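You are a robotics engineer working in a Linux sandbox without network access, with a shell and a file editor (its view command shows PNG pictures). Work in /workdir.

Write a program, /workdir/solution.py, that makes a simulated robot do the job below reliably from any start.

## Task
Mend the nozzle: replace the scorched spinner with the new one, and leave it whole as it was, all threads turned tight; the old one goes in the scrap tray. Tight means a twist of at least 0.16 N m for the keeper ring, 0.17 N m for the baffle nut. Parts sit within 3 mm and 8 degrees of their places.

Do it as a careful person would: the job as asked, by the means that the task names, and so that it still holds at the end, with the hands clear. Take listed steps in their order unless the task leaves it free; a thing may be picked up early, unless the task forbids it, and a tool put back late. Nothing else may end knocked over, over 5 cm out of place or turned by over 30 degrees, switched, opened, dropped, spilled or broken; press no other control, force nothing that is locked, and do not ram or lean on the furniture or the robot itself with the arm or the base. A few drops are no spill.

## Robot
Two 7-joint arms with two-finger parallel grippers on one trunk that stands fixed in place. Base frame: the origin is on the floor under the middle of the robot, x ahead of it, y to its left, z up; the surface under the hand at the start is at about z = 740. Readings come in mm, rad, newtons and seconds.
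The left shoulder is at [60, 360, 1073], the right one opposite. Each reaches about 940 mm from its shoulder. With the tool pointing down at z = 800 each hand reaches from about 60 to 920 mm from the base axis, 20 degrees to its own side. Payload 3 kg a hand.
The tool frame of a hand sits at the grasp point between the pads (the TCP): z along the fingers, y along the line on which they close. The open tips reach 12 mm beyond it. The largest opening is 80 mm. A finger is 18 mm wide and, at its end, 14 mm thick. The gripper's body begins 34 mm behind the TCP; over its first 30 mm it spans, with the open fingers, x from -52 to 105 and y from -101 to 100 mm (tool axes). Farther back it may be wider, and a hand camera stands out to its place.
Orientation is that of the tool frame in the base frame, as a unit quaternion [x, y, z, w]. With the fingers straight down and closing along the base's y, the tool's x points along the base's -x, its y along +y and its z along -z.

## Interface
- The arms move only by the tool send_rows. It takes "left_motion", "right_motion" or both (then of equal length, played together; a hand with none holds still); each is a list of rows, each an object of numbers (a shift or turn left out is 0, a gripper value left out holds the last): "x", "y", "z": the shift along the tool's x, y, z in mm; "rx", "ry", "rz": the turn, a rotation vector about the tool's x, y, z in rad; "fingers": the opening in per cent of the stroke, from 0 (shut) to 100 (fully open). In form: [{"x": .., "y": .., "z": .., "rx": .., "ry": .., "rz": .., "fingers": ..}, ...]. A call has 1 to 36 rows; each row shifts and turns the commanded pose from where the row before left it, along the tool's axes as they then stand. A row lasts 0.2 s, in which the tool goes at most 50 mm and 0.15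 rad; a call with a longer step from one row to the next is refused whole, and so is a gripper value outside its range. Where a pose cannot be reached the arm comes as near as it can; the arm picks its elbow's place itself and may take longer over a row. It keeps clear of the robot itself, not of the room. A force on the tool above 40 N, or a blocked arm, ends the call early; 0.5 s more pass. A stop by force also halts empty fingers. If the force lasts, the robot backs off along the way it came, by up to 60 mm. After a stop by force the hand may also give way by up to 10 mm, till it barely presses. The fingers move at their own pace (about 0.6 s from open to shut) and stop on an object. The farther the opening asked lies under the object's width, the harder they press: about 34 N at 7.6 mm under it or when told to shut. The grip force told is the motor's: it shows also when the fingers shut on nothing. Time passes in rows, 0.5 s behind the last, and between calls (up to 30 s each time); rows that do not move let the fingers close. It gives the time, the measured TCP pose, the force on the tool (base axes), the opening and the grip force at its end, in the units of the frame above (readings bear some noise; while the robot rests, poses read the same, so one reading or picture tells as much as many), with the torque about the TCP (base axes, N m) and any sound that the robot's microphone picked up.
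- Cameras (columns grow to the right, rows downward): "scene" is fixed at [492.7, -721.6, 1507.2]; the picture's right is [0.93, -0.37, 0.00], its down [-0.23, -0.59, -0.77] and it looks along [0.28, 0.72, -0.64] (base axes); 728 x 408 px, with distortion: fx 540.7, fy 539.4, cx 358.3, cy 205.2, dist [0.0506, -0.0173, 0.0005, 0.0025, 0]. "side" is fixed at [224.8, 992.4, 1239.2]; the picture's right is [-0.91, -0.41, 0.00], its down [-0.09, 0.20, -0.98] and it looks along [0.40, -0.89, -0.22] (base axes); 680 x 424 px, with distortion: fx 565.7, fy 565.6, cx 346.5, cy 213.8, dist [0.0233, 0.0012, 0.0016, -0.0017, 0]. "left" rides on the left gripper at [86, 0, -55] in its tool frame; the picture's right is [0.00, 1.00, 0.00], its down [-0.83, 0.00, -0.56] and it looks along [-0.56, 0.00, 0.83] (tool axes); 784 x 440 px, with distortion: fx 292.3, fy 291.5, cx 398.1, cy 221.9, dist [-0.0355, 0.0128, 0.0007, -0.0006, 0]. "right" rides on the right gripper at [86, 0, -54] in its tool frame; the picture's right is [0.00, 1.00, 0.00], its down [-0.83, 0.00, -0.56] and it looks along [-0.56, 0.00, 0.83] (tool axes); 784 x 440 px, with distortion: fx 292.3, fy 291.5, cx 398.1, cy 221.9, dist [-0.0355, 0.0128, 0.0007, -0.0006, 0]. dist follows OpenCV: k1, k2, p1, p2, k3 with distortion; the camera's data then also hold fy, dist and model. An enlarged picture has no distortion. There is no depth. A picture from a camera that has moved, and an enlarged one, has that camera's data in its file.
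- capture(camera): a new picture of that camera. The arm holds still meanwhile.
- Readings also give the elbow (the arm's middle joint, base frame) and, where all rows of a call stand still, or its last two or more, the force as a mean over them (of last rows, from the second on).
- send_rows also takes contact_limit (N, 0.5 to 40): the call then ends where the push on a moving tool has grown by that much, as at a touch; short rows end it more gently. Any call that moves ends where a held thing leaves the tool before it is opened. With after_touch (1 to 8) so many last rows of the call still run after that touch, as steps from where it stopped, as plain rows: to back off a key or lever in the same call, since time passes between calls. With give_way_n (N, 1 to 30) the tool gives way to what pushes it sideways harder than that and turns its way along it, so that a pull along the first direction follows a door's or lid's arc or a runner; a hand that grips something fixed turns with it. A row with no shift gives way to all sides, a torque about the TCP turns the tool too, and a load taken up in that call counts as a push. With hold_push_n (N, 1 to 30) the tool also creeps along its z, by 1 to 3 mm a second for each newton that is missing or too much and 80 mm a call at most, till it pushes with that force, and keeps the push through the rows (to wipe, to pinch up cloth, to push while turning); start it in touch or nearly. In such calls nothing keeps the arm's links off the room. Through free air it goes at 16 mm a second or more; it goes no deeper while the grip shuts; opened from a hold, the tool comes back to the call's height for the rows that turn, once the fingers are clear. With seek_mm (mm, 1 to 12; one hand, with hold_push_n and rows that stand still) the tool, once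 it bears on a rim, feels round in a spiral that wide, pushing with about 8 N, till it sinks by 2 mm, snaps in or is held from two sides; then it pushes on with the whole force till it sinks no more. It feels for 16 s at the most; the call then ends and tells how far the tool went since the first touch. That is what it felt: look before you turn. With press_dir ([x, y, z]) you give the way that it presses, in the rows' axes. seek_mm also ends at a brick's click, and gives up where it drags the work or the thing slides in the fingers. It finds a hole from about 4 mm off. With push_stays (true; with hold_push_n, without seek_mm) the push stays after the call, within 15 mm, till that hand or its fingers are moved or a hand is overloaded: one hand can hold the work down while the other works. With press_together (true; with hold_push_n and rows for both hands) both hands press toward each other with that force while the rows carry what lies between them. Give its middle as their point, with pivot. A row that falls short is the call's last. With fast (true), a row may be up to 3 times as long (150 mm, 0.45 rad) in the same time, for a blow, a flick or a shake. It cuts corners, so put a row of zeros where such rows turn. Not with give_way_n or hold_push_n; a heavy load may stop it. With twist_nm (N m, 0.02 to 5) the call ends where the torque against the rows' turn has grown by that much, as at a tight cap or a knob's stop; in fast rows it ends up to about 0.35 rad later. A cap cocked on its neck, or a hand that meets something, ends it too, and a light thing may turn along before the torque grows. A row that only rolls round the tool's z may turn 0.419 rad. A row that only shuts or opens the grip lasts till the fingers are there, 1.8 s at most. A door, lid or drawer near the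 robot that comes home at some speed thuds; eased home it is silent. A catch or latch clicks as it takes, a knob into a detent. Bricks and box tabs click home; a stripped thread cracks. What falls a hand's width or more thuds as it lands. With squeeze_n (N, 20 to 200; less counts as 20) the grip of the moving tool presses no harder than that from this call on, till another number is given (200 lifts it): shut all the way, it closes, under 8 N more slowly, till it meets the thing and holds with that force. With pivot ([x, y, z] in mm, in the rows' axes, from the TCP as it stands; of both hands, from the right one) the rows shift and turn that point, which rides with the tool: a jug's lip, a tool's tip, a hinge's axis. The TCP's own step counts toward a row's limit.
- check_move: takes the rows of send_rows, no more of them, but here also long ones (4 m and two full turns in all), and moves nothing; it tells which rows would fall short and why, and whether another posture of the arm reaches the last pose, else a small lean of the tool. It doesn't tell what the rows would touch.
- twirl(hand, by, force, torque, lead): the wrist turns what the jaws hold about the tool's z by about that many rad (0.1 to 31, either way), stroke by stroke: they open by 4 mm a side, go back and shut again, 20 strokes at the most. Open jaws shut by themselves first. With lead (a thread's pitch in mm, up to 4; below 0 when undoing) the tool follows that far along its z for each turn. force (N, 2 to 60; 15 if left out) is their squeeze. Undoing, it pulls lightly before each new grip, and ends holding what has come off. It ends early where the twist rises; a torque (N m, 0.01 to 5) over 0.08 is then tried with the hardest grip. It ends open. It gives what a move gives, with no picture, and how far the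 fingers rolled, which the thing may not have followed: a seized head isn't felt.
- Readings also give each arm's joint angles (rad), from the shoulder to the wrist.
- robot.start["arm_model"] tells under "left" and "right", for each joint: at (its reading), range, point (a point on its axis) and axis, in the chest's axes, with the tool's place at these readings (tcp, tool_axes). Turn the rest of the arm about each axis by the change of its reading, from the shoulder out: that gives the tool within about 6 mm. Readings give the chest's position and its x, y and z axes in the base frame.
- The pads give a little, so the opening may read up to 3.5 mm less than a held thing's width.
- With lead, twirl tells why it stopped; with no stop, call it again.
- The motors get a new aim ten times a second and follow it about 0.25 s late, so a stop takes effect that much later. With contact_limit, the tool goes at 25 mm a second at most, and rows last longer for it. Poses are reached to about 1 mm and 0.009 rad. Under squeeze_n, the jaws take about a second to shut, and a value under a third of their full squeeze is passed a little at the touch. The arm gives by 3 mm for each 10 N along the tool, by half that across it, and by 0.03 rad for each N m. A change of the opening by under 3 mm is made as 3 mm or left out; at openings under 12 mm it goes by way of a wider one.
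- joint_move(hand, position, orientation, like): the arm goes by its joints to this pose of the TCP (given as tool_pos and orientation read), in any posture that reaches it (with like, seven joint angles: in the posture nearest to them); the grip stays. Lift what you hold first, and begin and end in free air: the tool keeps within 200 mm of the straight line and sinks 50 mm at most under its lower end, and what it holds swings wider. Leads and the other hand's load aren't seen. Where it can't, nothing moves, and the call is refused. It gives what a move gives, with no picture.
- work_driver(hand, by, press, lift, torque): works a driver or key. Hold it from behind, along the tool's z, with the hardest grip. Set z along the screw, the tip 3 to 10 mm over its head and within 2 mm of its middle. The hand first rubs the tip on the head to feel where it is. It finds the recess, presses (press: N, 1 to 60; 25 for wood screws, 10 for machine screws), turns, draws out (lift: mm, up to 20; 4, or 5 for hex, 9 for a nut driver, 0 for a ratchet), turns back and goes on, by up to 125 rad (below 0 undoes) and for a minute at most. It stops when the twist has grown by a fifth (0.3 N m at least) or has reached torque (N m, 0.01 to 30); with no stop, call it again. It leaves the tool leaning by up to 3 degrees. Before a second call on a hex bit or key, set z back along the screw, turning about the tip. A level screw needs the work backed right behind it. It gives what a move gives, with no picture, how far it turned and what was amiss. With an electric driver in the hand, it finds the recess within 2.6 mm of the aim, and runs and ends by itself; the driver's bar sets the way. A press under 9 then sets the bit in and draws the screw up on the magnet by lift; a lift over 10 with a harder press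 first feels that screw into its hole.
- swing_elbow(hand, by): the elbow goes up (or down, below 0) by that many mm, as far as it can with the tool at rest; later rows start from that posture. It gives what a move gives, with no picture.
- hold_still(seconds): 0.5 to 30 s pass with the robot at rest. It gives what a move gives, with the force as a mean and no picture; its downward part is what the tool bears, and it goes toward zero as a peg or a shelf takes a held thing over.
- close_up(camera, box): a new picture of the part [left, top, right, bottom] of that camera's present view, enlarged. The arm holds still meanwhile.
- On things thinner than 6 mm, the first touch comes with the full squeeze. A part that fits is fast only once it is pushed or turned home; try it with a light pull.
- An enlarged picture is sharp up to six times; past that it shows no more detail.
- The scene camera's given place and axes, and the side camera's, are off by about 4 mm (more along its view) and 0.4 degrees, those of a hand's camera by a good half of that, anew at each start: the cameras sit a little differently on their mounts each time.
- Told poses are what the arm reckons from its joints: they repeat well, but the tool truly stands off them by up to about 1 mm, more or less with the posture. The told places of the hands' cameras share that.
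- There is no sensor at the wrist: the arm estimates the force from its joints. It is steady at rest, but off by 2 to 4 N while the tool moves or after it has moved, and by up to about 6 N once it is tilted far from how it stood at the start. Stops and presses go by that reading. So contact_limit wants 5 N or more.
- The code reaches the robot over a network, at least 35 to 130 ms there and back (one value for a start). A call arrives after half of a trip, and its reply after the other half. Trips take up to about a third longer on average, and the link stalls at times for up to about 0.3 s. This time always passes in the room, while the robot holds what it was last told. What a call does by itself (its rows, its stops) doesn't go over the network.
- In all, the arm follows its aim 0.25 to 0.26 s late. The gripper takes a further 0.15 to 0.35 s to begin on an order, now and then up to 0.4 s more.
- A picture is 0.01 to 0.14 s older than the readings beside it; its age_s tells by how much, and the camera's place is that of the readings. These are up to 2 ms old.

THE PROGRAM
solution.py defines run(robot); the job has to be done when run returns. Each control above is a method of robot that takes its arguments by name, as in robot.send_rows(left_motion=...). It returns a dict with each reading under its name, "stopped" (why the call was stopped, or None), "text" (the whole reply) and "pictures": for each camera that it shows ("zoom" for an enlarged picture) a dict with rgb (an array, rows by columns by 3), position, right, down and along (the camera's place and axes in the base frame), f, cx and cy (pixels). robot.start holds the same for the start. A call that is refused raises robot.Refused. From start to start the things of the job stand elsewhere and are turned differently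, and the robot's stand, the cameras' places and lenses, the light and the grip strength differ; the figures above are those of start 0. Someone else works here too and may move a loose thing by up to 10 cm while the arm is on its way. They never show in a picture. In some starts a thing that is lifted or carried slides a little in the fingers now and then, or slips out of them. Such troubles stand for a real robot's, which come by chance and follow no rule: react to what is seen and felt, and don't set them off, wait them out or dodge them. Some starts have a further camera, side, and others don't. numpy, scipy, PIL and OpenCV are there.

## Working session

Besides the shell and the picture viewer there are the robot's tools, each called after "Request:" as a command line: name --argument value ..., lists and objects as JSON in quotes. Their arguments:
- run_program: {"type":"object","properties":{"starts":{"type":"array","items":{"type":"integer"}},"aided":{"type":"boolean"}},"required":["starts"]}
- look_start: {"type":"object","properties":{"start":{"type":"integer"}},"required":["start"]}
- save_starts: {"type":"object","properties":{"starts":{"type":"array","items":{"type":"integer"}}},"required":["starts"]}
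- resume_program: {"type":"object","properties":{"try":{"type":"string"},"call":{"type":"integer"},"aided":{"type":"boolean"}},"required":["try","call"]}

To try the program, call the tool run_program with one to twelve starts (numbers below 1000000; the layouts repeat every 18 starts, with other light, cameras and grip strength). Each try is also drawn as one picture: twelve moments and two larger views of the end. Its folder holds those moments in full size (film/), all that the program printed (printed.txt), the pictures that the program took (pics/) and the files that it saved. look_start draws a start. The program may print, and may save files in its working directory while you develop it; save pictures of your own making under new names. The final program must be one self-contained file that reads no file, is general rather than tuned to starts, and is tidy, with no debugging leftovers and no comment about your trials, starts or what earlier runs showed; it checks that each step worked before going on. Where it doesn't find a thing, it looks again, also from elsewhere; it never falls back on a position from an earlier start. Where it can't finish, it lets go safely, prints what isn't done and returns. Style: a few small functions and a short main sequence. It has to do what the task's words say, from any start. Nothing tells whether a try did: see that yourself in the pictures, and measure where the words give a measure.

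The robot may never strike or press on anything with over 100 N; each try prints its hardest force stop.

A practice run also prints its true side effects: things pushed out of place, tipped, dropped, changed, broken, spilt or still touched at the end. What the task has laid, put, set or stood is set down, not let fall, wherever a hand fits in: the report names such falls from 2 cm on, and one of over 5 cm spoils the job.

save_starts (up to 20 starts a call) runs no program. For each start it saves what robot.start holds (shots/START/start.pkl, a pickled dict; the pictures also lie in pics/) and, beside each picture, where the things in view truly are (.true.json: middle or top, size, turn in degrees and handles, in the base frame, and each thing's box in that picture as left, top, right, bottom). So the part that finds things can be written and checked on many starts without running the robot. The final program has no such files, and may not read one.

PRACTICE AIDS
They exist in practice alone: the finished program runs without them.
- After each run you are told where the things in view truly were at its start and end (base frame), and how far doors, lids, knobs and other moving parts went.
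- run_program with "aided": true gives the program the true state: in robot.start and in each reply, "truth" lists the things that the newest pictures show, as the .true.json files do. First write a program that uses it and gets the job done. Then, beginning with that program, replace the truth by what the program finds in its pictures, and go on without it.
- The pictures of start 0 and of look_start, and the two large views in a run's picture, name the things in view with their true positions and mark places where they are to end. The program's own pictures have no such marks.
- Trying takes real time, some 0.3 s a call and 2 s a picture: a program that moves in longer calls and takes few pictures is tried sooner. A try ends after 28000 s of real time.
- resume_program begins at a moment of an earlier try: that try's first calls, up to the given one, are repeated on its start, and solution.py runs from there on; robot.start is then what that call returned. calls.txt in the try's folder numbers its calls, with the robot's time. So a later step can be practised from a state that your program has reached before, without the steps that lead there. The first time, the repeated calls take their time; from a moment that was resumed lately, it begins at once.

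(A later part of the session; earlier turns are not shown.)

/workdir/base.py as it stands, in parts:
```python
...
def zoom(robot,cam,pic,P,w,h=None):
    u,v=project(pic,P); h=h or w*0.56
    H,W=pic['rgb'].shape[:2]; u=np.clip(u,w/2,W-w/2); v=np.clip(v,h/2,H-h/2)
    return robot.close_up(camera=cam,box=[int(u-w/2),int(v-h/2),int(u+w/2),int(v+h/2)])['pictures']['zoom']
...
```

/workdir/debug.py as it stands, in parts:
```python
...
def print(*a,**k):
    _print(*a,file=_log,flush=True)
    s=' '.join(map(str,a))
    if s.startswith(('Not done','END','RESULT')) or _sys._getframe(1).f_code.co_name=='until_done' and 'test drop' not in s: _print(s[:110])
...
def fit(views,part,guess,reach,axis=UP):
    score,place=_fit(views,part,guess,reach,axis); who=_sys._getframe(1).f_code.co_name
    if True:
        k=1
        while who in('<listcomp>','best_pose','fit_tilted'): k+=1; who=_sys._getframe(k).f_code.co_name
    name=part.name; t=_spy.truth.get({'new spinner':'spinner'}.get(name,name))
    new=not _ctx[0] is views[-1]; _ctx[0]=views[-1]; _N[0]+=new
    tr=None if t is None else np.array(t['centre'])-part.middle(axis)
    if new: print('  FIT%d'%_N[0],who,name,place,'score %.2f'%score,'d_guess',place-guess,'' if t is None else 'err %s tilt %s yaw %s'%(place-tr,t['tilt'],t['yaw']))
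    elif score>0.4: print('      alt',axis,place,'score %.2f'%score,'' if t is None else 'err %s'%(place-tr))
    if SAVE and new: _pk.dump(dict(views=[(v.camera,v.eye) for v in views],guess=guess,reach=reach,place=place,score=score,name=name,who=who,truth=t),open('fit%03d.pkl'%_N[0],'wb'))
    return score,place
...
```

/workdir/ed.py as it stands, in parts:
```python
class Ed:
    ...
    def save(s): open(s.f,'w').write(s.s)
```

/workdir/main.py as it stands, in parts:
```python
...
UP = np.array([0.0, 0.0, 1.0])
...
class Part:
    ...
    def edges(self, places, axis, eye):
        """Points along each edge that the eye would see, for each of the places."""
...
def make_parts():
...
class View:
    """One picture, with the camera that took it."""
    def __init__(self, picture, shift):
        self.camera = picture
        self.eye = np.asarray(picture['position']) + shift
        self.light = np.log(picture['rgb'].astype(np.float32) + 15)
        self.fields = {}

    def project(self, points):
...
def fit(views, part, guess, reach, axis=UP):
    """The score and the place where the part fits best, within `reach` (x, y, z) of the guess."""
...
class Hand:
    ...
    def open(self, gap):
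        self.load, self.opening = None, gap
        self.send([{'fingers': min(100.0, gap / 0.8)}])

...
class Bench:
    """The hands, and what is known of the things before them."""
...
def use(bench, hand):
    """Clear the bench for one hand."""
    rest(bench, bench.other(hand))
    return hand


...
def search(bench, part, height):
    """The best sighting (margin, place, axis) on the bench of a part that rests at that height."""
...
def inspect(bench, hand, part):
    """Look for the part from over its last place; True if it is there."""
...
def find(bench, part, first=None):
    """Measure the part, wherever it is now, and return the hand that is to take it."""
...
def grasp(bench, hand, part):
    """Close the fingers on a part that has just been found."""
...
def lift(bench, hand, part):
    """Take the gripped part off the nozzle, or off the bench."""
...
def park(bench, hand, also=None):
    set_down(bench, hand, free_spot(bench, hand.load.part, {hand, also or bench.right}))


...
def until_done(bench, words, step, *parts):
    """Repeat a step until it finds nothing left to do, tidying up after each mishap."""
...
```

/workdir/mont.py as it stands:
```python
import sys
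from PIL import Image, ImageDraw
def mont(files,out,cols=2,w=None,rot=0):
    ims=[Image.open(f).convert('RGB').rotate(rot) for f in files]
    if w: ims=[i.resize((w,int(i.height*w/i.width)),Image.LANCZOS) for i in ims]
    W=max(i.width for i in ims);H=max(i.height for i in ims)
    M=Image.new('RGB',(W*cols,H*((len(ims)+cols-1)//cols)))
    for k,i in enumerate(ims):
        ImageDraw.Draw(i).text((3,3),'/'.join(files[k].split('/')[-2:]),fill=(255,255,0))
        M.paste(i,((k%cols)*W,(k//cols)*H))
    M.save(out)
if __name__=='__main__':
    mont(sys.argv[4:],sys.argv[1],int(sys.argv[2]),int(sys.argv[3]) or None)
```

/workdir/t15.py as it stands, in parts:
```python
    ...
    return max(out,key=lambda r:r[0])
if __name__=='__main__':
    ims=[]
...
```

Request:
run_program --starts '[412,413,414,415,416,417,418,419,420,421,422,423]' --aided false

```text
start 412: the program ran to its end; ended at 1172 s after 367 calls; force stops 0; side effects: none; picture: runs/052_start412/film.png
truly, at the start (base frame, mm): spinner middle [629.0, -176.0, 748.0], turned -114.0 degrees; baffle disc middle [710.0, -90.0, 909.0], turned -20.0 degrees; keeper ring middle [710.0, -90.0, 897.0], turned -20.0 degrees; baffle nut middle [710.0, -90.0, 919.0], turned -20.0 degrees; rubber bumper middle [710.0, -90.0, 883.0], turned -20.0 degrees; scrap top [719.0, 81.0, 744.0], turned 103.0 degrees
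truly, at the end (base frame, mm): spinner middle [710.0, -90.0, 888.0], turned -123.0 degrees; baffle disc middle [709.0, -90.0, 909.0], turned -20.0 degrees; keeper ring middle [710.0, -90.0, 897.0], turned -15.0 degrees; baffle nut middle [710.0, -90.0, 919.0], turned 142.0 degrees; rubber bumper middle [710.0, -90.0, 883.0], turned -20.0 degrees; scorched spinner middle [722.0, 84.0, 752.0], turned -151.0 degrees; scrap top [719.0, 81.0, 744.0], turned 103.0 degrees
put on the keeper ring: it slipped out of the fingers

start 413: the program ran to its end; ended at 1127 s after 373 calls; force stops 0; side effects: none; picture: runs/052_start413/film.png
truly, at the start (base frame, mm): spinner middle [697.0, 81.0, 748.0], turned -50.0 degrees; baffle disc middle [760.0, -40.0, 909.0], turned -20.0 degrees; keeper ring middle [760.0, -40.0, 897.0], turned -20.0 degrees; baffle nut middle [760.0, -40.0, 919.0], turned -20.0 degrees; rubber bumper middle [760.0, -40.0, 883.0], turned -20.0 degrees; scrap top [804.0, 217.0, 744.0], turned -56.0 degrees
truly, at the end (base frame, mm): spinner middle [760.0, -40.0, 888.0], turned -128.0 degrees; baffle disc middle [760.0, -40.0, 909.0], turned -20.0 degrees; keeper ring middle [760.0, -40.0, 897.0], turned -42.0 degrees; baffle nut middle [760.0, -40.0, 919.0], turned 143.0 degrees; rubber bumper middle [760.0, -40.0, 883.0], turned -21.0 degrees; scorched spinner middle [813.0, 208.0, 752.0], turned 57.0 degrees; scrap top [804.0, 217.0, 744.0], turned -56.0 degrees
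put on the keeper ring: the fingers closed to 0.0 mm, not on the part

start 414: the program ran to its end; ended at 1036 s after 321 calls; force stops 0; side effects: none; picture: runs/052_start414/film.png
truly, at the start (base frame, mm): spinner middle [686.0, -49.0, 748.0], turned -42.0 degrees; baffle disc middle [760.0, -190.0, 909.0], turned -20.0 degrees; keeper ring middle [760.0, -190.0, 897.0], turned -20.0 degrees; baffle nut middle [760.0, -190.0, 919.0], turned -20.0 degrees; rubber bumper middle [760.0, -190.0, 883.0], turned -20.0 degrees; scrap top [828.0, -35.0, 744.0], turned 116.0 degrees
truly, at the end (base frame, mm): spinner middle [759.0, -190.0, 888.0], turned -36.0 degrees; baffle disc middle [760.0, -190.0, 909.0], turned -20.0 degrees; keeper ring middle [760.0, -190.0, 897.0], turned -21.0 degrees; baffle nut middle [760.0, -190.0, 919.0], turned -174.0 degrees; rubber bumper middle [760.0, -190.0, 883.0], turned -13.0 degrees; scorched spinner middle [831.0, -33.0, 752.0], turned -12.0 degrees; scrap top [829.0, -34.0, 744.0], turned 116.0 degrees
take off the baffle nut: it slipped out of the fingers

start 415: the program ran to its end; ended at 1049 s after 332 calls; force stops 0; side effects: none; picture: runs/052_start415/film.png
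truly, at the start (base frame, mm): spinner middle [618.0, -155.0, 748.0], turned 56.0 degrees; baffle disc middle [660.0, -40.0, 909.0], turned -20.0 degrees; keeper ring middle [660.0, -40.0, 897.0], turned -20.0 degrees; baffle nut middle [660.0, -40.0, 919.0], turned -20.0 degrees; rubber bumper middle [660.0, -40.0, 883.0], turned -20.0 degrees; scrap top [549.0, 99.0, 744.0], turned -51.0 degrees
truly, at the end (base frame, mm): spinner middle [660.0, -40.0, 888.0], turned 134.0 degrees; baffle disc middle [660.0, -40.0, 909.0], turned -20.0 degrees; keeper ring middle [660.0, -40.0, 897.0], turned 161.0 degrees; baffle nut middle [660.0, -40.0, 919.0], turned 140.0 degrees; rubber bumper middle [660.0, -40.0, 883.0], turned -16.0 degrees; scorched spinner middle [550.0, 102.0, 752.0], turned -11.0 degrees; scrap top [549.0, 99.0, 744.0], turned -51.0 degrees

start 416: the program ran to its end; ended at 1145 s after 360 calls; force stops 0; side effects: none; picture: runs/052_start416/film.png
truly, at the start (base frame, mm): spinner middle [653.0, -28.0, 748.0], turned -59.0 degrees; baffle disc middle [660.0, -140.0, 909.0], turned -20.0 degrees; keeper ring middle [660.0, -140.0, 897.0], turned -20.0 degrees; baffle nut middle [660.0, -140.0, 919.0], turned -20.0 degrees; rubber bumper middle [660.0, -140.0, 883.0], turned -20.0 degrees; scrap top [788.0, 103.0, 744.0], turned -65.0 degrees
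truly, at the end (base frame, mm): spinner middle [659.0, -139.0, 888.0], turned -23.0 degrees; baffle disc middle [660.0, -139.0, 909.0], turned -20.0 degrees; keeper ring middle [660.0, -140.0, 897.0], turned -20.0 degrees; baffle nut middle [660.0, -140.0, 919.0], turned 145.0 degrees; rubber bumper middle [660.0, -140.0, 883.0], turned -15.0 degrees; scorched spinner middle [793.0, 105.0, 752.0], turned 31.0 degrees; scrap top [788.0, 103.0, 744.0], turned -65.0 degrees

start 417: the program ran to its end; ended at 1119 s after 348 calls; force stops 0; side effects: none; picture: runs/052_start417/film.png
truly, at the start (base frame, mm): spinner middle [651.0, 12.0, 748.0], turned 10.0 degrees; baffle disc middle [760.0, -140.0, 909.0], turned -20.0 degrees; keeper ring middle [760.0, -140.0, 897.0], turned -20.0 degrees; baffle nut middle [760.0, -140.0, 919.0], turned -20.0 degrees; rubber bumper middle [760.0, -140.0, 883.0], turned -20.0 degrees; scrap top [802.0, 82.0, 744.0], turned 155.0 degrees; scrap tray middle [802.0, 82.0, 755.0], turned 155.0 degrees
truly, at the end (base frame, mm): spinner middle [761.0, -139.0, 888.0], turned -25.0 degrees; baffle disc middle [759.0, -140.0, 909.0], turned -20.0 degrees; keeper ring middle [760.0, -140.0, 897.0], turned -57.0 degrees; baffle nut middle [760.0, -140.0, 919.0], turned 143.0 degrees; rubber bumper middle [760.0, -140.0, 883.0], turned -68.0 degrees; scorched spinner middle [806.0, 76.0, 752.0], turned -114.0 degrees; scrap top [802.0, 82.0, 744.0], turned 155.0 degrees

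start 418: the program ran to its end; ended at 1110 s after 376 calls; force stops 0; side effects: none; picture: runs/052_start418/film.png
truly, at the start (base frame, mm): spinner middle [712.0, -22.0, 748.0], turned -114.0 degrees; baffle disc middle [660.0, -140.0, 909.0], turned -20.0 degrees; keeper ring middle [660.0, -140.0, 897.0], turned -20.0 degrees; baffle nut middle [660.0, -140.0, 919.0], turned -20.0 degrees; rubber bumper middle [660.0, -140.0, 883.0], turned -20.0 degrees; scorched spinner middle [660.0, -140.0, 888.0], turned -20.0 degrees; scrap top [721.0, 114.0, 744.0], turned -103.0 degrees; scrap tray middle [721.0, 114.0, 755.0], turned -103.0 degrees
truly, at the end (base frame, mm): spinner middle [660.0, -141.0, 888.0], turned 153.0 degrees; baffle disc middle [660.0, -140.0, 909.0], turned -20.0 degrees; keeper ring middle [660.0, -140.0, 897.0], turned 175.0 degrees; baffle nut middle [660.0, -140.0, 919.0], turned 141.0 degrees; rubber bumper middle [660.0, -140.0, 883.0], turned -19.0 degrees; scorched spinner middle [724.0, 116.0, 752.0], turned 11.0 degrees; scrap top [721.0, 114.0, 744.0], turned -103.0 degrees
put on the keeper ring: it slipped out of the fingers

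start 419: the program ran to its end; ended at 1042 s after 330 calls; force stops 0; side effects: none; picture: runs/052_start419/film.png
truly, at the start (base frame, mm): spinner middle [743.0, -39.0, 748.0], turned -11.0 degrees; baffle disc middle [710.0, -140.0, 909.0], turned -20.0 degrees; keeper ring middle [710.0, -140.0, 897.0], turned -20.0 degrees; baffle nut middle [710.0, -140.0, 919.0], turned -20.0 degrees; rubber bumper middle [710.0, -140.0, 883.0], turned -20.0 degrees; scrap top [575.0, 9.0, 744.0], turned 135.0 degrees
truly, at the end (base frame, mm): spinner middle [711.0, -141.0, 888.0], turned 66.0 degrees; baffle disc middle [710.0, -140.0, 909.0], turned -20.0 degrees; keeper ring middle [710.0, -140.0, 897.0], turned 160.0 degrees; baffle nut middle [710.0, -140.0, 919.0], turned 141.0 degrees; rubber bumper middle [710.0, -140.0, 883.0], turned -16.0 degrees; scorched spinner middle [578.0, 10.0, 752.0], turned 57.0 degrees; scrap top [575.0, 9.0, 744.0], turned 135.0 degrees

start 420: the program ran to its end; ended at 1158 s after 329 calls; force stops 0; side effects: none; picture: runs/052_start420/film.png
truly, at the start (base frame, mm): spinner middle [547.0, 13.0, 748.0], turned 163.0 degrees; baffle disc middle [760.0, -90.0, 909.0], turned -20.0 degrees; keeper ring middle [760.0, -90.0, 897.0], turned -20.0 degrees; baffle nut middle [760.0, -90.0, 919.0], turned -20.0 degrees; rubber bumper middle [760.0, -90.0, 883.0], turned -20.0 degrees; scrap top [746.0, 65.0, 744.0], turned -100.0 degrees
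truly, at the end (base frame, mm): spinner middle [760.0, -90.0, 888.0], turned 129.0 degrees; baffle disc middle [760.0, -90.0, 909.0], turned -20.0 degrees; keeper ring middle [760.0, -90.0, 897.0], turned 94.0 degrees; baffle nut middle [760.0, -90.0, 919.0], turned 144.0 degrees; rubber bumper middle [760.0, -90.0, 883.0], turned -27.0 degrees; scorched spinner middle [749.0, 67.0, 752.0], turned 144.0 degrees; scrap top [746.0, 65.0, 744.0], turned -100.0 degrees

start 421: the program ran to its end; ended at 1088 s after 363 calls; force stops 0; side effects: none; picture: runs/052_start421/film.png
truly, at the start (base frame, mm): spinner middle [694.0, -162.0, 748.0], turned 35.0 degrees; baffle disc middle [760.0, -90.0, 909.0], turned -20.0 degrees; keeper ring middle [760.0, -90.0, 897.0], turned -20.0 degrees; baffle nut middle [760.0, -90.0, 919.0], turned -20.0 degrees; rubber bumper middle [760.0, -90.0, 883.0], turned -20.0 degrees; scrap top [596.0, 117.0, 744.0], turned 18.0 degrees; scrap tray middle [596.0, 117.0, 755.0], turned 18.0 degrees
truly, at the end (base frame, mm): spinner middle [760.0, -90.0, 888.0], turned 30.0 degrees; baffle disc middle [761.0, -90.0, 909.0], turned -20.0 degrees; keeper ring middle [760.0, -90.0, 897.0], turned 160.0 degrees; baffle nut middle [760.0, -90.0, 919.0], turned 144.0 degrees; rubber bumper middle [760.0, -90.0, 883.0], turned -23.0 degrees; scorched spinner middle [598.0, 121.0, 752.0], turned 58.0 degrees; scrap top [596.0, 117.0, 744.0], turned 18.0 degrees
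put on the rubber bumper: it slipped out of the fingers

start 422: the program ran to its end; ended at 2108 s after 464 calls; force stops 0; side effects: none; picture: runs/052_start422/film.png
truly, at the start (base frame, mm): spinner middle [473.0, 128.0, 748.0], turned 109.0 degrees; baffle disc middle [660.0, 10.0, 909.0], turned -20.0 degrees; keeper ring middle [660.0, 10.0, 897.0], turned -20.0 degrees; baffle nut middle [660.0, 10.0, 919.0], turned -20.0 degrees; rubber bumper middle [660.0, 10.0, 883.0], turned -20.0 degrees; scrap top [717.0, 167.0, 744.0], turned -170.0 degrees
truly, at the end (base frame, mm): spinner middle [660.0, 11.0, 888.0], turned 62.0 degrees; baffle disc middle [522.0, -143.0, 744.0], turned 32.0 degrees; keeper ring middle [659.0, 10.0, 897.0], turned 8.0 degrees; baffle nut middle [612.0, -174.0, 746.0], turned -169.0 degrees; rubber bumper middle [472.0, -17.0, 767.0], turned 23.0 degrees; scorched spinner middle [718.0, 169.0, 752.0], turned -166.0 degrees; scrap top [717.0, 167.0, 744.0], turned -170.0 degrees
scrap the scorched spinner: the fingers closed to 0.0 mm, not on the part
put on the keeper ring: it slipped out of the fingers
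put on the keeper ring: it does not turn tight
put on the keeper ring: it does not turn tight
put on the keeper ring: it does not turn tight
put on the keeper ring: it does not turn tight
put on the keeper ring: it does not turn tight
put on the keeper ring: it does not turn tight
put on the keeper ring: it does not turn tight
put on the keeper ring: it does not turn tight
Not done: put on the keeper ring
Not done: put on the baffle disc
Not done: put on the baffle nut
Not done: put on the rubber bumper

start 423: the program ran to its end; ended at 1142 s after 339 calls; force stops 0; side effects: none; picture: runs/052_start423/film.png
truly, at the start (base frame, mm): spinner middle [567.0, -103.0, 748.0], turned 20.0 degrees; baffle disc middle [660.0, -190.0, 909.0], turned -20.0 degrees; keeper ring middle [660.0, -190.0, 897.0], turned -20.0 degrees; baffle nut middle [660.0, -190.0, 919.0], turned -20.0 degrees; rubber bumper middle [660.0, -190.0, 883.0], turned -20.0 degrees; scrap top [814.0, 48.0, 744.0], turned -63.0 degrees; scrap tray middle [814.0, 48.0, 755.0], turned -63.0 degrees
truly, at the end (base frame, mm): spinner middle [660.0, -189.0, 888.0], turned 12.0 degrees; baffle disc middle [660.0, -190.0, 909.0], turned -20.0 degrees; keeper ring middle [660.0, -190.0, 897.0], turned -72.0 degrees; baffle nut middle [660.0, -190.0, 919.0], turned 141.0 degrees; rubber bumper middle [660.0, -190.0, 883.0], turned -10.0 degrees; scorched spinner middle [818.0, 47.0, 752.0], turned 32.0 degrees; scrap top [814.0, 48.0, 744.0], turned -63.0 degrees
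```

```bash
cd /workdir && sed -n '235,345p' runs/052_start422/calls.txt | awk '{printf "%s:%s:%s ", $1,$2,substr($4,1,3)}' | fold -w 220; echo; python3 - <<'E'
import glob
from mont import mont
z=sorted(glob.glob('runs/052_start422/pics/*zoom.png'))
print([f.split('/')[-1][:3] for f in z])
z=[f for f in z if int(f.split('/')[-1][:3])>270]
mont(z[:20],'m422.png',4,390)
E
```

```text
235:671.4:sen 236:672.6:sen 237:673.8:sen 238:673.9:cap 239:673.9:clo 240:674.7:che 241:675.3:che 242:677.3:sen 243:683.7:sen 244:683.7:cap 245:683.8:clo 246:684.7:che 247:685.6:sen 248:689.0:sen 249:690.5:sen 250:691.5:
sen 251:692.8:sen 252:694.0:sen 253:695.8:sen 254:697.6:sen 255:698.7:sen 256:698.8:cap 257:699.5:clo 258:699.7:clo 259:700.6:clo 260:702.1:che 261:702.7:che 262:705.2:sen 263:712.4:sen 264:712.4:cap 265:712.5:clo 266:71
3.2:che 267:714.4:sen 268:717.8:sen 269:719.5:sen 270:720.4:sen 271:723.0:sen 272:725.2:sen 273:726.4:sen 274:726.4:cap 275:726.5:clo 276:727.8:sen 277:732.6:sen 278:734.0:sen 279:735.1:sen 280:735.2:cap 281:735.3:clo 28
2:736.7:sen 283:737.5:sen 284:740.9:sen 285:742.7:sen 286:761.1:twi 287:761.8:sen 288:790.3:twi 289:791.1:sen 290:811.2:twi 291:812.0:sen 292:831.6:twi 293:832.3:sen 294:851.6:twi 295:852.4:sen 296:881.7:twi 297:882.5:se
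n 298:902.5:twi 299:903.3:sen 300:904.3:sen 301:905.7:sen 302:907.0:sen 303:907.0:cap 304:907.1:clo 305:908.0:sen 306:908.8:sen 307:912.2:sen 308:913.8:sen 309:932.2:twi 310:933.0:sen 311:961.1:twi 312:961.9:sen 313:982.
0:twi 314:982.8:sen 315:1002.5:twi 316:1003.3:sen 317:1022.5:twi 318:1023.3:sen 319:1052.8:twi 320:1053.6:sen 321:1073.7:twi 322:1074.5:sen 323:1075.7:sen 324:1077.0:sen 325:1078.2:sen 326:1078.3:cap 327:1078.4:clo 328:1
079.3:sen 329:1080.1:sen 330:1083.5:sen 331:1085.1:sen 332:1103.5:twi 333:1104.2:sen 334:1132.7:twi 335:1133.5:sen 336:1153.2:twi 337:1154.0:sen 338:1173.8:twi 339:1174.6:sen 340:1194.2:twi 341:1195.0:sen 342:1224.7:twi 
343:1225.5:sen 344:1245.8:twi 345:1246.6:sen 
['004', '006', '009', '012', '049', '050', '051', '055', '079', '083', '111', '115', '134', '138', '162', '166', '187', '201', '208', '209', '212', '213', '220', '244', '252', '263', '269', '275', '288', '289', '290', '296', '306', '313', '339', '365', '390', '416', '441', '465', '490']
```

View /workdir/m422.png

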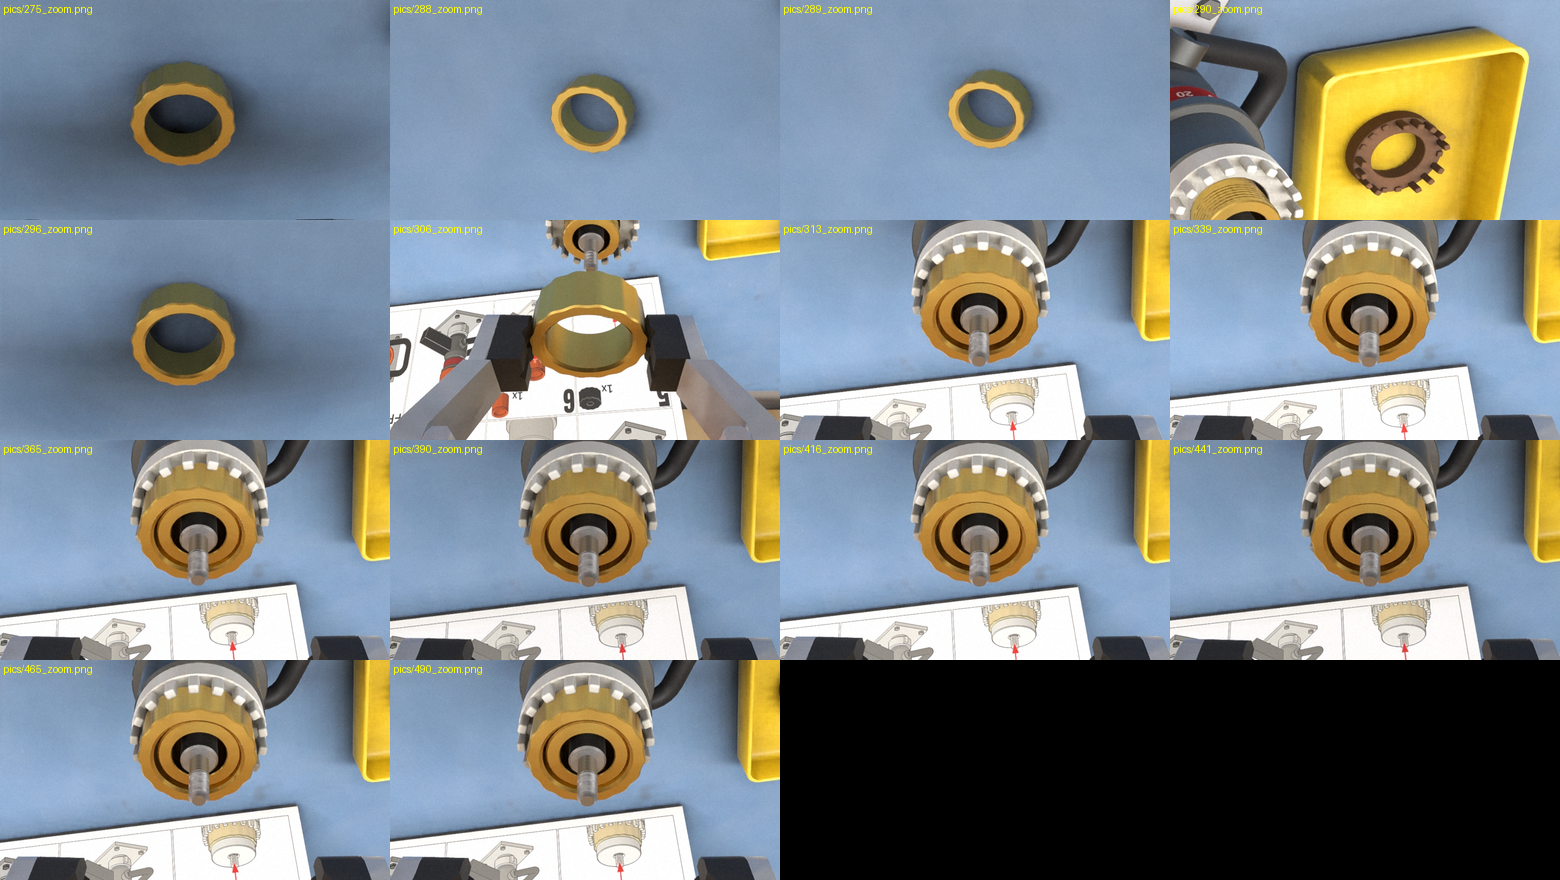

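```bash
cd /workdir && cat > kz.py <<'E'
import glob,json,numpy as np,sys
from PIL import Image, ImageDraw
from main import *
def load(f):
    j=json.load(open(f[:-3]+'json')); j['rgb']=np.array(Image.open(f).convert('RGB'))
    for k in ('position','right','down','along'): j[k]=np.array(j[k])
    return j
def centre(p,z):
    h,w=p['rgb'].shape[:2]
    ray=p['along']+(w/2-p['cx'])/p['f']*p['right']+(h/2-p['cy'])/p['f']*p['down']
    return p['position']+ray*(z-p['position'][2])/ray[2]
if __name__=='__main__':
    k=make_parts()[3]
    tiles=[]
    for n in (275,288,296):
        p=load(f'runs/052_start422/pics/{n}_zoom.png'); v=View(p,0)
        g=centre(p,748); g[2]=740.5
        for dz in (-3,-2,-1,0,1,2,3):
            print(n,dz,['%.2f'%fit([v],k,g+dz*UP,(14,14,0),ax)[0] for ax in (UP,-UP)])
        for ax in (UP,-UP):
            s,pl=fit([v],k,g,(14,14,7),ax); print(n,ax,s,pl)
            S=5; c=v.project(pl+7*UP).astype(int); R=int(30*p['f']/np.linalg.norm(pl-v.eye))
            im=Image.fromarray(p['rgb']).crop((c[0]-R,c[1]-R,c[0]+R,c[1]+R)).resize((500,500),Image.LANCZOS); d=ImageDraw.Draw(im)
            for pts in k.edges(pl[None],ax,v.eye):
                for u in (v.project(pts)[0]-c+R+.5)*250/R: d.ellipse((*(u-1.3),*(u+1.3)),fill=(255,0,0))
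            d.text((3,3),f'{n} {ax} {s:.2f}'); tiles.append(im)
    M=Image.new('RGB',(1500,1000))
    for i,t in enumerate(tiles): M.paste(t,((i//2)*500,(i%2)*500))
    M.save('kz.png')
E
python3 kz.py
```

```text
275 -3 ['0.59', '0.51']
275 -2 ['0.74', '0.54']
275 -1 ['0.87', '0.57']
275 0 ['0.94', '0.59']
275 1 ['0.93', '0.59']
275 2 ['0.87', '0.56']
275 3 ['0.77', '0.52']
275 [0. 0. 1.] 0.9427307 [ 662.353919   -256.54019871  741.        ]
275 [-0. -0. -1.] 0.5960756 [ 662.703919   -256.44019871  741.2       ]
288 -3 ['0.85', '0.88']
288 -2 ['0.86', '0.90']
288 -1 ['0.87', '0.90']
288 0 ['0.87', '0.91']
288 1 ['0.87', '0.90']
288 2 ['0.87', '0.90']
288 3 ['0.86', '0.89']
288 [0. 0. 1.] 0.8676545 [ 672.95841692 -290.66673372  741.        ]
288 [-0. -0. -1.] 0.90533346 [ 673.65841692 -291.26673372  740.6       ]
296 -3 ['0.70', '0.57']
296 -2 ['0.82', '0.67']
296 -1 ['0.87', '0.80']
296 0 ['0.84', '0.86']
296 1 ['0.78', '0.83']
296 2 ['0.70', '0.72']
296 3 ['0.66', '0.61']
296 [0. 0. 1.] 0.8714884 [ 673.66450746 -290.62799737  739.6       ]
296 [-0. -0. -1.] 0.871225 [ 673.66450746 -290.62799737  740.6       ]
```

View /workdir/kz.png

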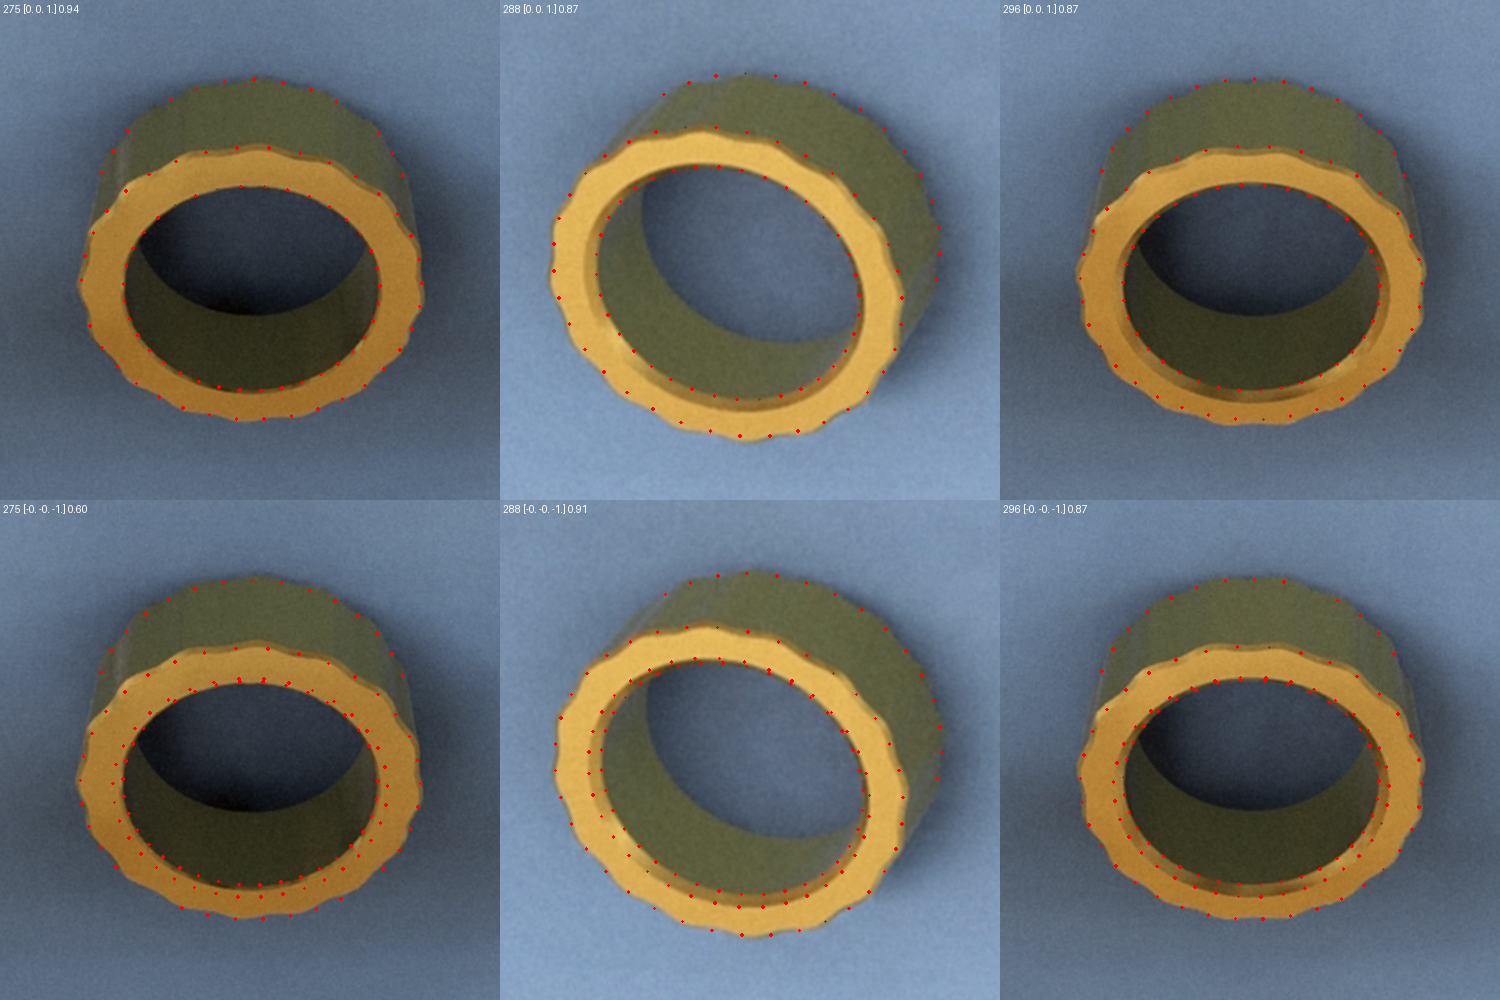

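```bash
cd /workdir && cat > h12.py <<'E'


def flip(bench, part):
    hand = find(bench, part); part.axis = -UP
    grasp(bench, hand, part); lift(bench, hand, part); park(bench, hand)
    hand = find(bench, part)
    if part.axis[2] == 0:
        grasp(bench, hand, part); lift(bench, hand, part); park(bench, hand)
    return True

def probe(bench, part):
    at = part.at.copy()
    for belief in (UP, -UP):
        print('PROBE', part.name, belief[2])
        part.at, part.axis = at.copy(), belief
        inspect(bench, use(bench, bench.right), part)
        at = part.at.copy()
    print('PROBE', part.name, 0)
    part.axis = UP; search(bench, part, bench.table); part.axis = UP
    print('PROBED')
    return True

def run(robot):
    bench = Bench(robot)
    head = [bench.bumper, bench.nut, bench.disc, bench.keeper]
    assert until_done(bench, 'nozzle', find_nozzle) and until_done(bench, 'stock', take_stock, bench.new)
    for part in head: assert until_done(bench, 'off', take_off, part)
    for part in (bench.keeper, bench.nut, bench.new, bench.bumper):
        until_done(bench, 'probe', probe, part)
        until_done(bench, 'flip', flip, part)
        until_done(bench, 'probe', probe, part)
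    until_done(bench, 'withdraw', withdraw)
E
cat main.py h12.py debug.py > solution.py && sed -i 's/elif score>0.4: print/elif score>0.4 or axis[2]==-1: print/' solution.py
```

```text
(no output)
```

Request:
run_program --starts '[422,500,501,502,503,504,505,506,507,508,509,510]' --aided true

```text
start 422: the program ran to its end; ended at 1052 s after 467 calls; force stops 0; side effects: none; picture: runs/053_start422/film.png
truly, at the start (base frame, mm): spinner middle [473.0, 128.0, 748.0], turned 109.0 degrees; baffle disc middle [660.0, 10.0, 909.0], turned -20.0 degrees; keeper ring middle [660.0, 10.0, 897.0], turned -20.0 degrees; baffle nut middle [660.0, 10.0, 919.0], turned -20.0 degrees; rubber bumper middle [660.0, 10.0, 883.0], turned -20.0 degrees; scrap top [717.0, 167.0, 744.0], turned -170.0 degrees
truly, at the end (base frame, mm): spinner middle [401.0, -39.0, 764.0], turned -166.0 degrees; baffle disc middle [468.0, 12.0, 744.0], turned 31.0 degrees; keeper ring middle [581.0, -233.0, 748.0], turned 149.0 degrees; baffle nut middle [662.0, -179.0, 746.0], turned -76.0 degrees; rubber bumper middle [512.0, -105.0, 767.0], turned -57.0 degrees; scorched spinner middle [660.0, 10.0, 888.0], turned -20.0 degrees; scrap top [717.0, 167.0, 744.0], turned -170.0 degrees
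END sim 1052 s, real 733 s, cpu 70

start 500: the program ran to its end; ended at 1059 s after 484 calls; force stops 0; side effects: none; picture: runs/053_start500/film.png
truly, at the start (base frame, mm): spinner middle [626.0, 7.0, 748.0], turned -69.0 degrees; baffle disc middle [710.0, -90.0, 909.0], turned -20.0 degrees; keeper ring middle [710.0, -90.0, 897.0], turned -20.0 degrees; baffle nut middle [710.0, -90.0, 919.0], turned -20.0 degrees; rubber bumper middle [710.0, -90.0, 883.0], turned -20.0 degrees; scrap top [762.0, 192.0, 744.0], turned -58.0 degrees
truly, at the end (base frame, mm): spinner middle [549.0, -281.0, 764.0], turned -176.0 degrees; baffle disc middle [539.0, -175.0, 744.0], turned -3.0 degrees; keeper ring middle [525.0, 49.0, 748.0], turned -24.0 degrees; baffle nut middle [522.0, -53.0, 746.0], turned 58.0 degrees; rubber bumper middle [689.0, -301.0, 767.0], turned 105.0 degrees; scorched spinner middle [710.0, -90.0, 888.0], turned -20.0 degrees; scrap top [762.0, 192.0, 744.0], turned -58.0 degrees
END sim 1059 s, real 728 s, cpu 75

start 501: the program ran to its end; ended at 1143 s after 594 calls; force stops 0; side effects: none; picture: runs/053_start501/film.png
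truly, at the start (base frame, mm): spinner middle [451.0, -130.0, 748.0], turned 122.0 degrees; baffle disc middle [660.0, -190.0, 909.0], turned -20.0 degrees; keeper ring middle [660.0, -190.0, 897.0], turned -20.0 degrees; baffle nut middle [660.0, -190.0, 919.0], turned -20.0 degrees; rubber bumper middle [660.0, -190.0, 883.0], turned -20.0 degrees; scrap top [739.0, 68.0, 744.0], turned -70.0 degrees; scrap tray middle [739.0, 68.0, 755.0], turned -70.0 degrees
truly, at the end (base frame, mm): 
probe: no pose of the hand has room there
probe: the arm does not reach there
flip: the arm does not reach there
flip: the arm does not reach there
END sim 1143 s, real 803 s, cpu 113

start 502: the program ran to its end; ended at 1157 s after 514 calls; force stops 0; side effects: none; picture: runs/053_start502/film.png
truly, at the start (base frame, mm): spinner middle [629.0, -176.0, 748.0], turned -114.0 degrees; baffle disc middle [710.0, -90.0, 909.0], turned -20.0 degrees; keeper ring middle [710.0, -90.0, 897.0], turned -20.0 degrees; baffle nut middle [710.0, -90.0, 919.0], turned -20.0 degrees; rubber bumper middle [710.0, -90.0, 883.0], turned -20.0 degrees; scrap top [719.0, 81.0, 744.0], turned 103.0 degrees
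truly, at the end (base frame, mm): 
off: it slipped out of the fingers
off: it slipped out of the fingers
flip: it slipped out of the fingers
flip: it slipped out of the fingers
END sim 1157 s, real 792 s, cpu 88

start 503: the program ran to its end; ended at 992 s after 456 calls; force stops 1, the hardest at 40 N; side effects: none; picture: runs/053_start503/film.png
truly, at the start (base frame, mm): spinner middle [697.0, 81.0, 748.0], turned -50.0 degrees; baffle disc middle [760.0, -40.0, 909.0], turned -20.0 degrees; keeper ring middle [760.0, -40.0, 897.0], turned -20.0 degrees; baffle nut middle [760.0, -40.0, 919.0], turned -20.0 degrees; rubber bumper middle [760.0, -40.0, 883.0], turned -20.0 degrees; scrap top [804.0, 218.0, 744.0], turned -56.0 degrees
truly, at the end (base frame, mm): spinner middle [561.0, -180.0, 764.0], turned -151.0 degrees; baffle disc middle [746.0, -230.0, 744.0], turned 23.0 degrees; keeper ring middle [581.0, 99.0, 748.0], turned -154.0 degrees; baffle nut middle [647.0, -194.0, 746.0], turned -64.0 degrees; rubber bumper middle [570.0, -51.0, 767.0], turned 111.0 degrees; scorched spinner middle [760.0, -40.0, 888.0], turned -20.0 degrees; scrap top [804.0, 218.0, 744.0], turned -56.0 degrees
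END sim 992 s, real 702 s, cpu 63

start 504: the program ran to its end; ended at 1543 s after 9562 calls; force stops 0; side effects: none; picture: runs/053_start504/film.png
truly, at the start (base frame, mm): spinner middle [686.0, -49.0, 748.0], turned -42.0 degrees; baffle disc middle [760.0, -190.0, 909.0], turned -20.0 degrees; keeper ring middle [760.0, -190.0, 897.0], turned -20.0 degrees; baffle nut middle [760.0, -190.0, 919.0], turned -20.0 degrees; rubber bumper middle [760.0, -190.0, 883.0], turned -20.0 degrees; scrap top [828.0, -35.0, 744.0], turned 116.0 degrees
truly, at the end (base frame, mm): spinner middle [686.0, -49.0, 748.0], turned -42.0 degrees; baffle disc middle [625.0, -325.0, 744.0], turned -28.0 degrees; keeper ring middle [574.0, -59.0, 748.0], turned -112.0 degrees; baffle nut middle [708.0, -372.0, 746.0], turned -179.0 degrees; rubber bumper middle [570.0, -195.0, 767.0], turned -3.0 degrees; scorched spinner middle [760.0, -190.0, 888.0], turned -20.0 degrees; scrap top [828.0, -35.0, 744.0], turned 116.0 degrees; scrap tray middle [828.0, -35.0, 755.0], turned 116.0 degrees
 there
probe: no pose of the hand has room there
probe: no pose of the hand has room there
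probe: no pose of the hand has room there
probe: no pose of the hand has room there
probe: no pose of the hand has room there
probe: no pose of the hand has room there
probe: no pose of the hand has room there
probe: no pose of the hand has room there
probe: no pose of the hand has room there
flip: neither hand can get at it
flip: neither hand can get at it
flip: neither hand can get at it
flip: neither hand can get at it
flip: neither hand can get at it
flip: neither hand can get at it
flip: neither hand can get at it
flip: neither hand can get at it
flip: neither hand can get at it
probe: no pose of the hand has room there
probe: no pose of the hand has room there
probe: no pose of the hand has room there
probe: no pose of the hand has room there
probe: no pose of the hand has room there
probe: no pose of the hand has room there
probe: no pose of the hand has room there
probe: no pose of the hand has room there
probe: no pose of the hand has room there
probe: no pose of the hand has room there
probe: no pose of the hand has room there
probe: no pose of the hand has room there
probe: no pose of the hand has room there
probe: no pose of the hand has room there
probe: no pose of the hand has room there
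probe: no pose of the hand has room there
probe: no pose of the hand has room there
probe: no pose of the hand has room there
flip: neither hand can get at it
flip: neither hand can get at it
flip: neither hand can get at it
flip: neither hand can get at it
flip: neither hand can get at it
flip: neither hand can get at it
flip: neither hand can get at it
flip: neither hand can get at it
flip: neither hand can get at it
probe: no pose of the hand has room there
probe: no pose of the hand has room there
probe: no pose of the hand has room there
probe: no pose of the hand has room there
probe: no pose of the hand has room there
probe: no pose of the hand has room there
probe: no pose of the hand has room there
probe: no pose of the hand has room there
probe: no pose of the hand has room there
withdraw: the arm does not reach there
withdraw: the arm does not reach there
withdraw: the arm does not reach there
withdraw: the arm does not reach there
withdraw: the arm does not reach there
withdraw: the arm does not reach there
withdraw: the arm does not reach there
withdraw: the arm does not reach there
withdraw: the arm does not reach there
END sim 1543 s, real 2268 s, cpu 91

start 505: the program ran to its end; ended at 1293 s after 613 calls; force stops 0; side effects: none; picture: runs/053_start505/film.png
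truly, at the start (base frame, mm): spinner middle [618.0, -154.0, 748.0], turned 56.0 degrees; baffle disc middle [660.0, -40.0, 909.0], turned -20.0 degrees; keeper ring middle [660.0, -40.0, 897.0], turned -20.0 degrees; baffle nut middle [660.0, -40.0, 919.0], turned -20.0 degrees; rubber bumper middle [660.0, -40.0, 883.0], turned -20.0 degrees; scrap top [549.0, 99.0, 744.0], turned -51.0 degrees
truly, at the end (base frame, mm): spinner middle [590.0, -336.0, 748.0], turned -87.0 degrees; baffle disc middle [530.0, -222.0, 744.0], turned -28.0 degrees; keeper ring middle [404.0, 27.0, 748.0], turned 85.0 degrees; baffle nut middle [661.0, -257.0, 746.0], turned -40.0 degrees; rubber bumper middle [476.0, -85.0, 767.0], turned -66.0 degrees; scorched spinner middle [660.0, -40.0, 888.0], turned -20.0 degrees; scrap top [549.0, 99.0, 744.0], turned -51.0 degrees
flip: it slipped out of the fingers
flip: it slipped out of the fingers
flip: it slipped out of the fingers
flip: the fingers met something
flip: the fingers met something
flip: it slipped out of the fingers
END sim 1293 s, real 871 s, cpu 114

start 506: the program ran to its end; ended at 1027 s after 459 calls; force stops 0; side effects: none; picture: runs/053_start506/film.png
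truly, at the start (base frame, mm): spinner middle [653.0, -28.0, 748.0], turned -59.0 degrees; baffle disc middle [660.0, -140.0, 909.0], turned -20.0 degrees; keeper ring middle [660.0, -140.0, 897.0], turned -20.0 degrees; baffle nut middle [660.0, -140.0, 919.0], turned -20.0 degrees; rubber bumper middle [660.0, -140.0, 883.0], turned -20.0 degrees; scrap top [788.0, 102.0, 744.0], turned -65.0 degrees; scrap tray middle [788.0, 102.0, 755.0], turned -65.0 degrees
truly, at the end (base frame, mm): spinner middle [437.0, -250.0, 748.0], turned -69.0 degrees; baffle disc middle [555.0, 18.0, 744.0], turned 14.0 degrees; keeper ring middle [476.0, -179.0, 748.0], turned 109.0 degrees; baffle nut middle [484.0, -69.0, 746.0], turned 49.0 degrees; rubber bumper middle [576.0, -316.0, 767.0], turned 131.0 degrees; scorched spinner middle [660.0, -140.0, 888.0], turned -20.0 degrees; scrap top [788.0, 102.0, 744.0], turned -65.0 degrees
END sim 1027 s, real 686 s, cpu 62

start 507: the program ran to its end; ended at 996 s after 462 calls; force stops 0; side effects: none; picture: runs/053_start507/film.png
truly, at the start (base frame, mm): spinner middle [651.0, 12.0, 748.0], turned 10.0 degrees; baffle disc middle [760.0, -140.0, 909.0], turned -20.0 degrees; keeper ring middle [760.0, -140.0, 897.0], turned -20.0 degrees; baffle nut middle [760.0, -140.0, 919.0], turned -20.0 degrees; rubber bumper middle [760.0, -140.0, 883.0], turned -20.0 degrees; scrap top [802.0, 82.0, 744.0], turned 155.0 degrees
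truly, at the end (base frame, mm): spinner middle [514.0, -177.0, 764.0], turned -4.0 degrees; baffle disc middle [759.0, -331.0, 744.0], turned 23.0 degrees; keeper ring middle [549.0, -21.0, 748.0], turned -40.0 degrees; baffle nut middle [575.0, -116.0, 746.0], turned -46.0 degrees; rubber bumper middle [627.0, -296.0, 767.0], turned 137.0 degrees; scorched spinner middle [760.0, -140.0, 888.0], turned -20.0 degrees; scrap top [802.0, 82.0, 744.0], turned 155.0 degrees
END sim 996 s, real 686 s, cpu 58

start 508: the program ran to its end; ended at 1048 s after 461 calls; force stops 0; side effects: none; picture: runs/053_start508/film.png
truly, at the start (base frame, mm): spinner middle [712.0, -22.0, 748.0], turned -113.0 degrees; baffle disc middle [660.0, -140.0, 909.0], turned -20.0 degrees; keeper ring middle [660.0, -140.0, 897.0], turned -20.0 degrees; baffle nut middle [660.0, -140.0, 919.0], turned -20.0 degrees; rubber bumper middle [660.0, -140.0, 883.0], turned -20.0 degrees; scrap top [721.0, 114.0, 744.0], turned -103.0 degrees
truly, at the end (base frame, mm): spinner middle [580.0, 55.0, 748.0], turned 115.0 degrees; baffle disc middle [615.0, -324.0, 744.0], turned 6.0 degrees; keeper ring middle [474.0, -176.0, 748.0], turned -22.0 degrees; baffle nut middle [525.0, -284.0, 746.0], turned -61.0 degrees; rubber bumper middle [478.0, -31.0, 767.0], turned -49.0 degrees; scorched spinner middle [660.0, -140.0, 888.0], turned -20.0 degrees; scrap top [721.0, 114.0, 744.0], turned -103.0 degrees
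END sim 1048 s, real 714 s, cpu 72

start 509: the program ran to its end; ended at 1358 s after 879 calls; force stops 0; side effects: none; picture: runs/053_start509/film.png
truly, at the start (base frame, mm): spinner middle [743.0, -38.0, 748.0], turned -11.0 degrees; baffle disc middle [710.0, -140.0, 909.0], turned -20.0 degrees; keeper ring middle [710.0, -140.0, 897.0], turned -20.0 degrees; baffle nut middle [710.0, -140.0, 919.0], turned -20.0 degrees; rubber bumper middle [710.0, -140.0, 883.0], turned -20.0 degrees; scrap top [575.0, 9.0, 744.0], turned 135.0 degrees; scrap tray middle [575.0, 9.0, 755.0], turned 135.0 degrees
truly, at the end (base frame, mm): spinner middle [559.0, 46.0, 768.0], turned 151.0 degrees; baffle disc middle [710.0, -348.0, 744.0], turned -28.0 degrees; keeper ring middle [533.0, -278.0, 748.0], turned 119.0 degrees; baffle nut middle [623.0, -316.0, 746.0], turned -62.0 degrees; rubber bumper middle [455.0, -78.0, 767.0], turned -160.0 degrees; scorched spinner middle [710.0, -140.0, 888.0], turned -20.0 degrees; scrap top [575.0, 9.0, 744.0], turned 135.0 degrees
probe: no pose of the hand has room there
probe: no pose of the hand has room there
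probe: no pose of the hand has room there
probe: no pose of the hand has room there
probe: no pose of the hand has room there
probe: no pose of the hand has room there
probe: no pose of the hand has room there
probe: no pose of the hand has room there
probe: no pose of the hand has room there
flip: the arm does not reach there
flip: the arm does not reach there
flip: the fingers closed to 15.0 mm, not on the part
flip: the bench was not felt
flip: the bench was not felt
flip: the bench was not felt
flip: the bench was not felt
flip: the bench was not felt
flip: the bench was not felt
flip: the bench was not felt
flip: the bench was not felt
flip: the bench was not felt
flip: the bench was not felt
flip: the bench was not felt
flip: the bench was not felt
flip: the bench was not felt
flip: the bench was not felt
flip: the bench was not felt
flip: the bench was not felt
flip: the bench was not felt
flip: the bench was not felt
flip: the bench was not felt
flip: the bench was not felt
flip: the bench was not felt
END sim 1358 s, real 878 s, cpu 90

start 510: the program ran to its end; ended at 1041 s after 480 calls; force stops 0; side effects: none; picture: runs/053_start510/film.png
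truly, at the start (base frame, mm): spinner middle [547.0, 14.0, 748.0], turned 163.0 degrees; baffle disc middle [760.0, -90.0, 909.0], turned -20.0 degrees; keeper ring middle [760.0, -90.0, 897.0], turned -20.0 degrees; baffle nut middle [760.0, -90.0, 919.0], turned -20.0 degrees; rubber bumper middle [760.0, -90.0, 883.0], turned -20.0 degrees; scrap top [746.0, 65.0, 744.0], turned -100.0 degrees
truly, at the end (base frame, mm): spinner middle [670.0, -368.0, 764.0], turned 4.0 degrees; baffle disc middle [757.0, -311.0, 744.0], turned -20.0 degrees; keeper ring middle [582.0, -268.0, 748.0], turned 100.0 degrees; baffle nut middle [679.0, -266.0, 746.0], turned -50.0 degrees; rubber bumper middle [569.0, -117.0, 767.0], turned -57.0 degrees; scorched spinner middle [760.0, -90.0, 888.0], turned -20.0 degrees; scrap top [746.0, 65.0, 744.0], turned -100.0 degrees
off: it slipped out of the fingers
END sim 1041 s, real 728 s, cpu 73
```

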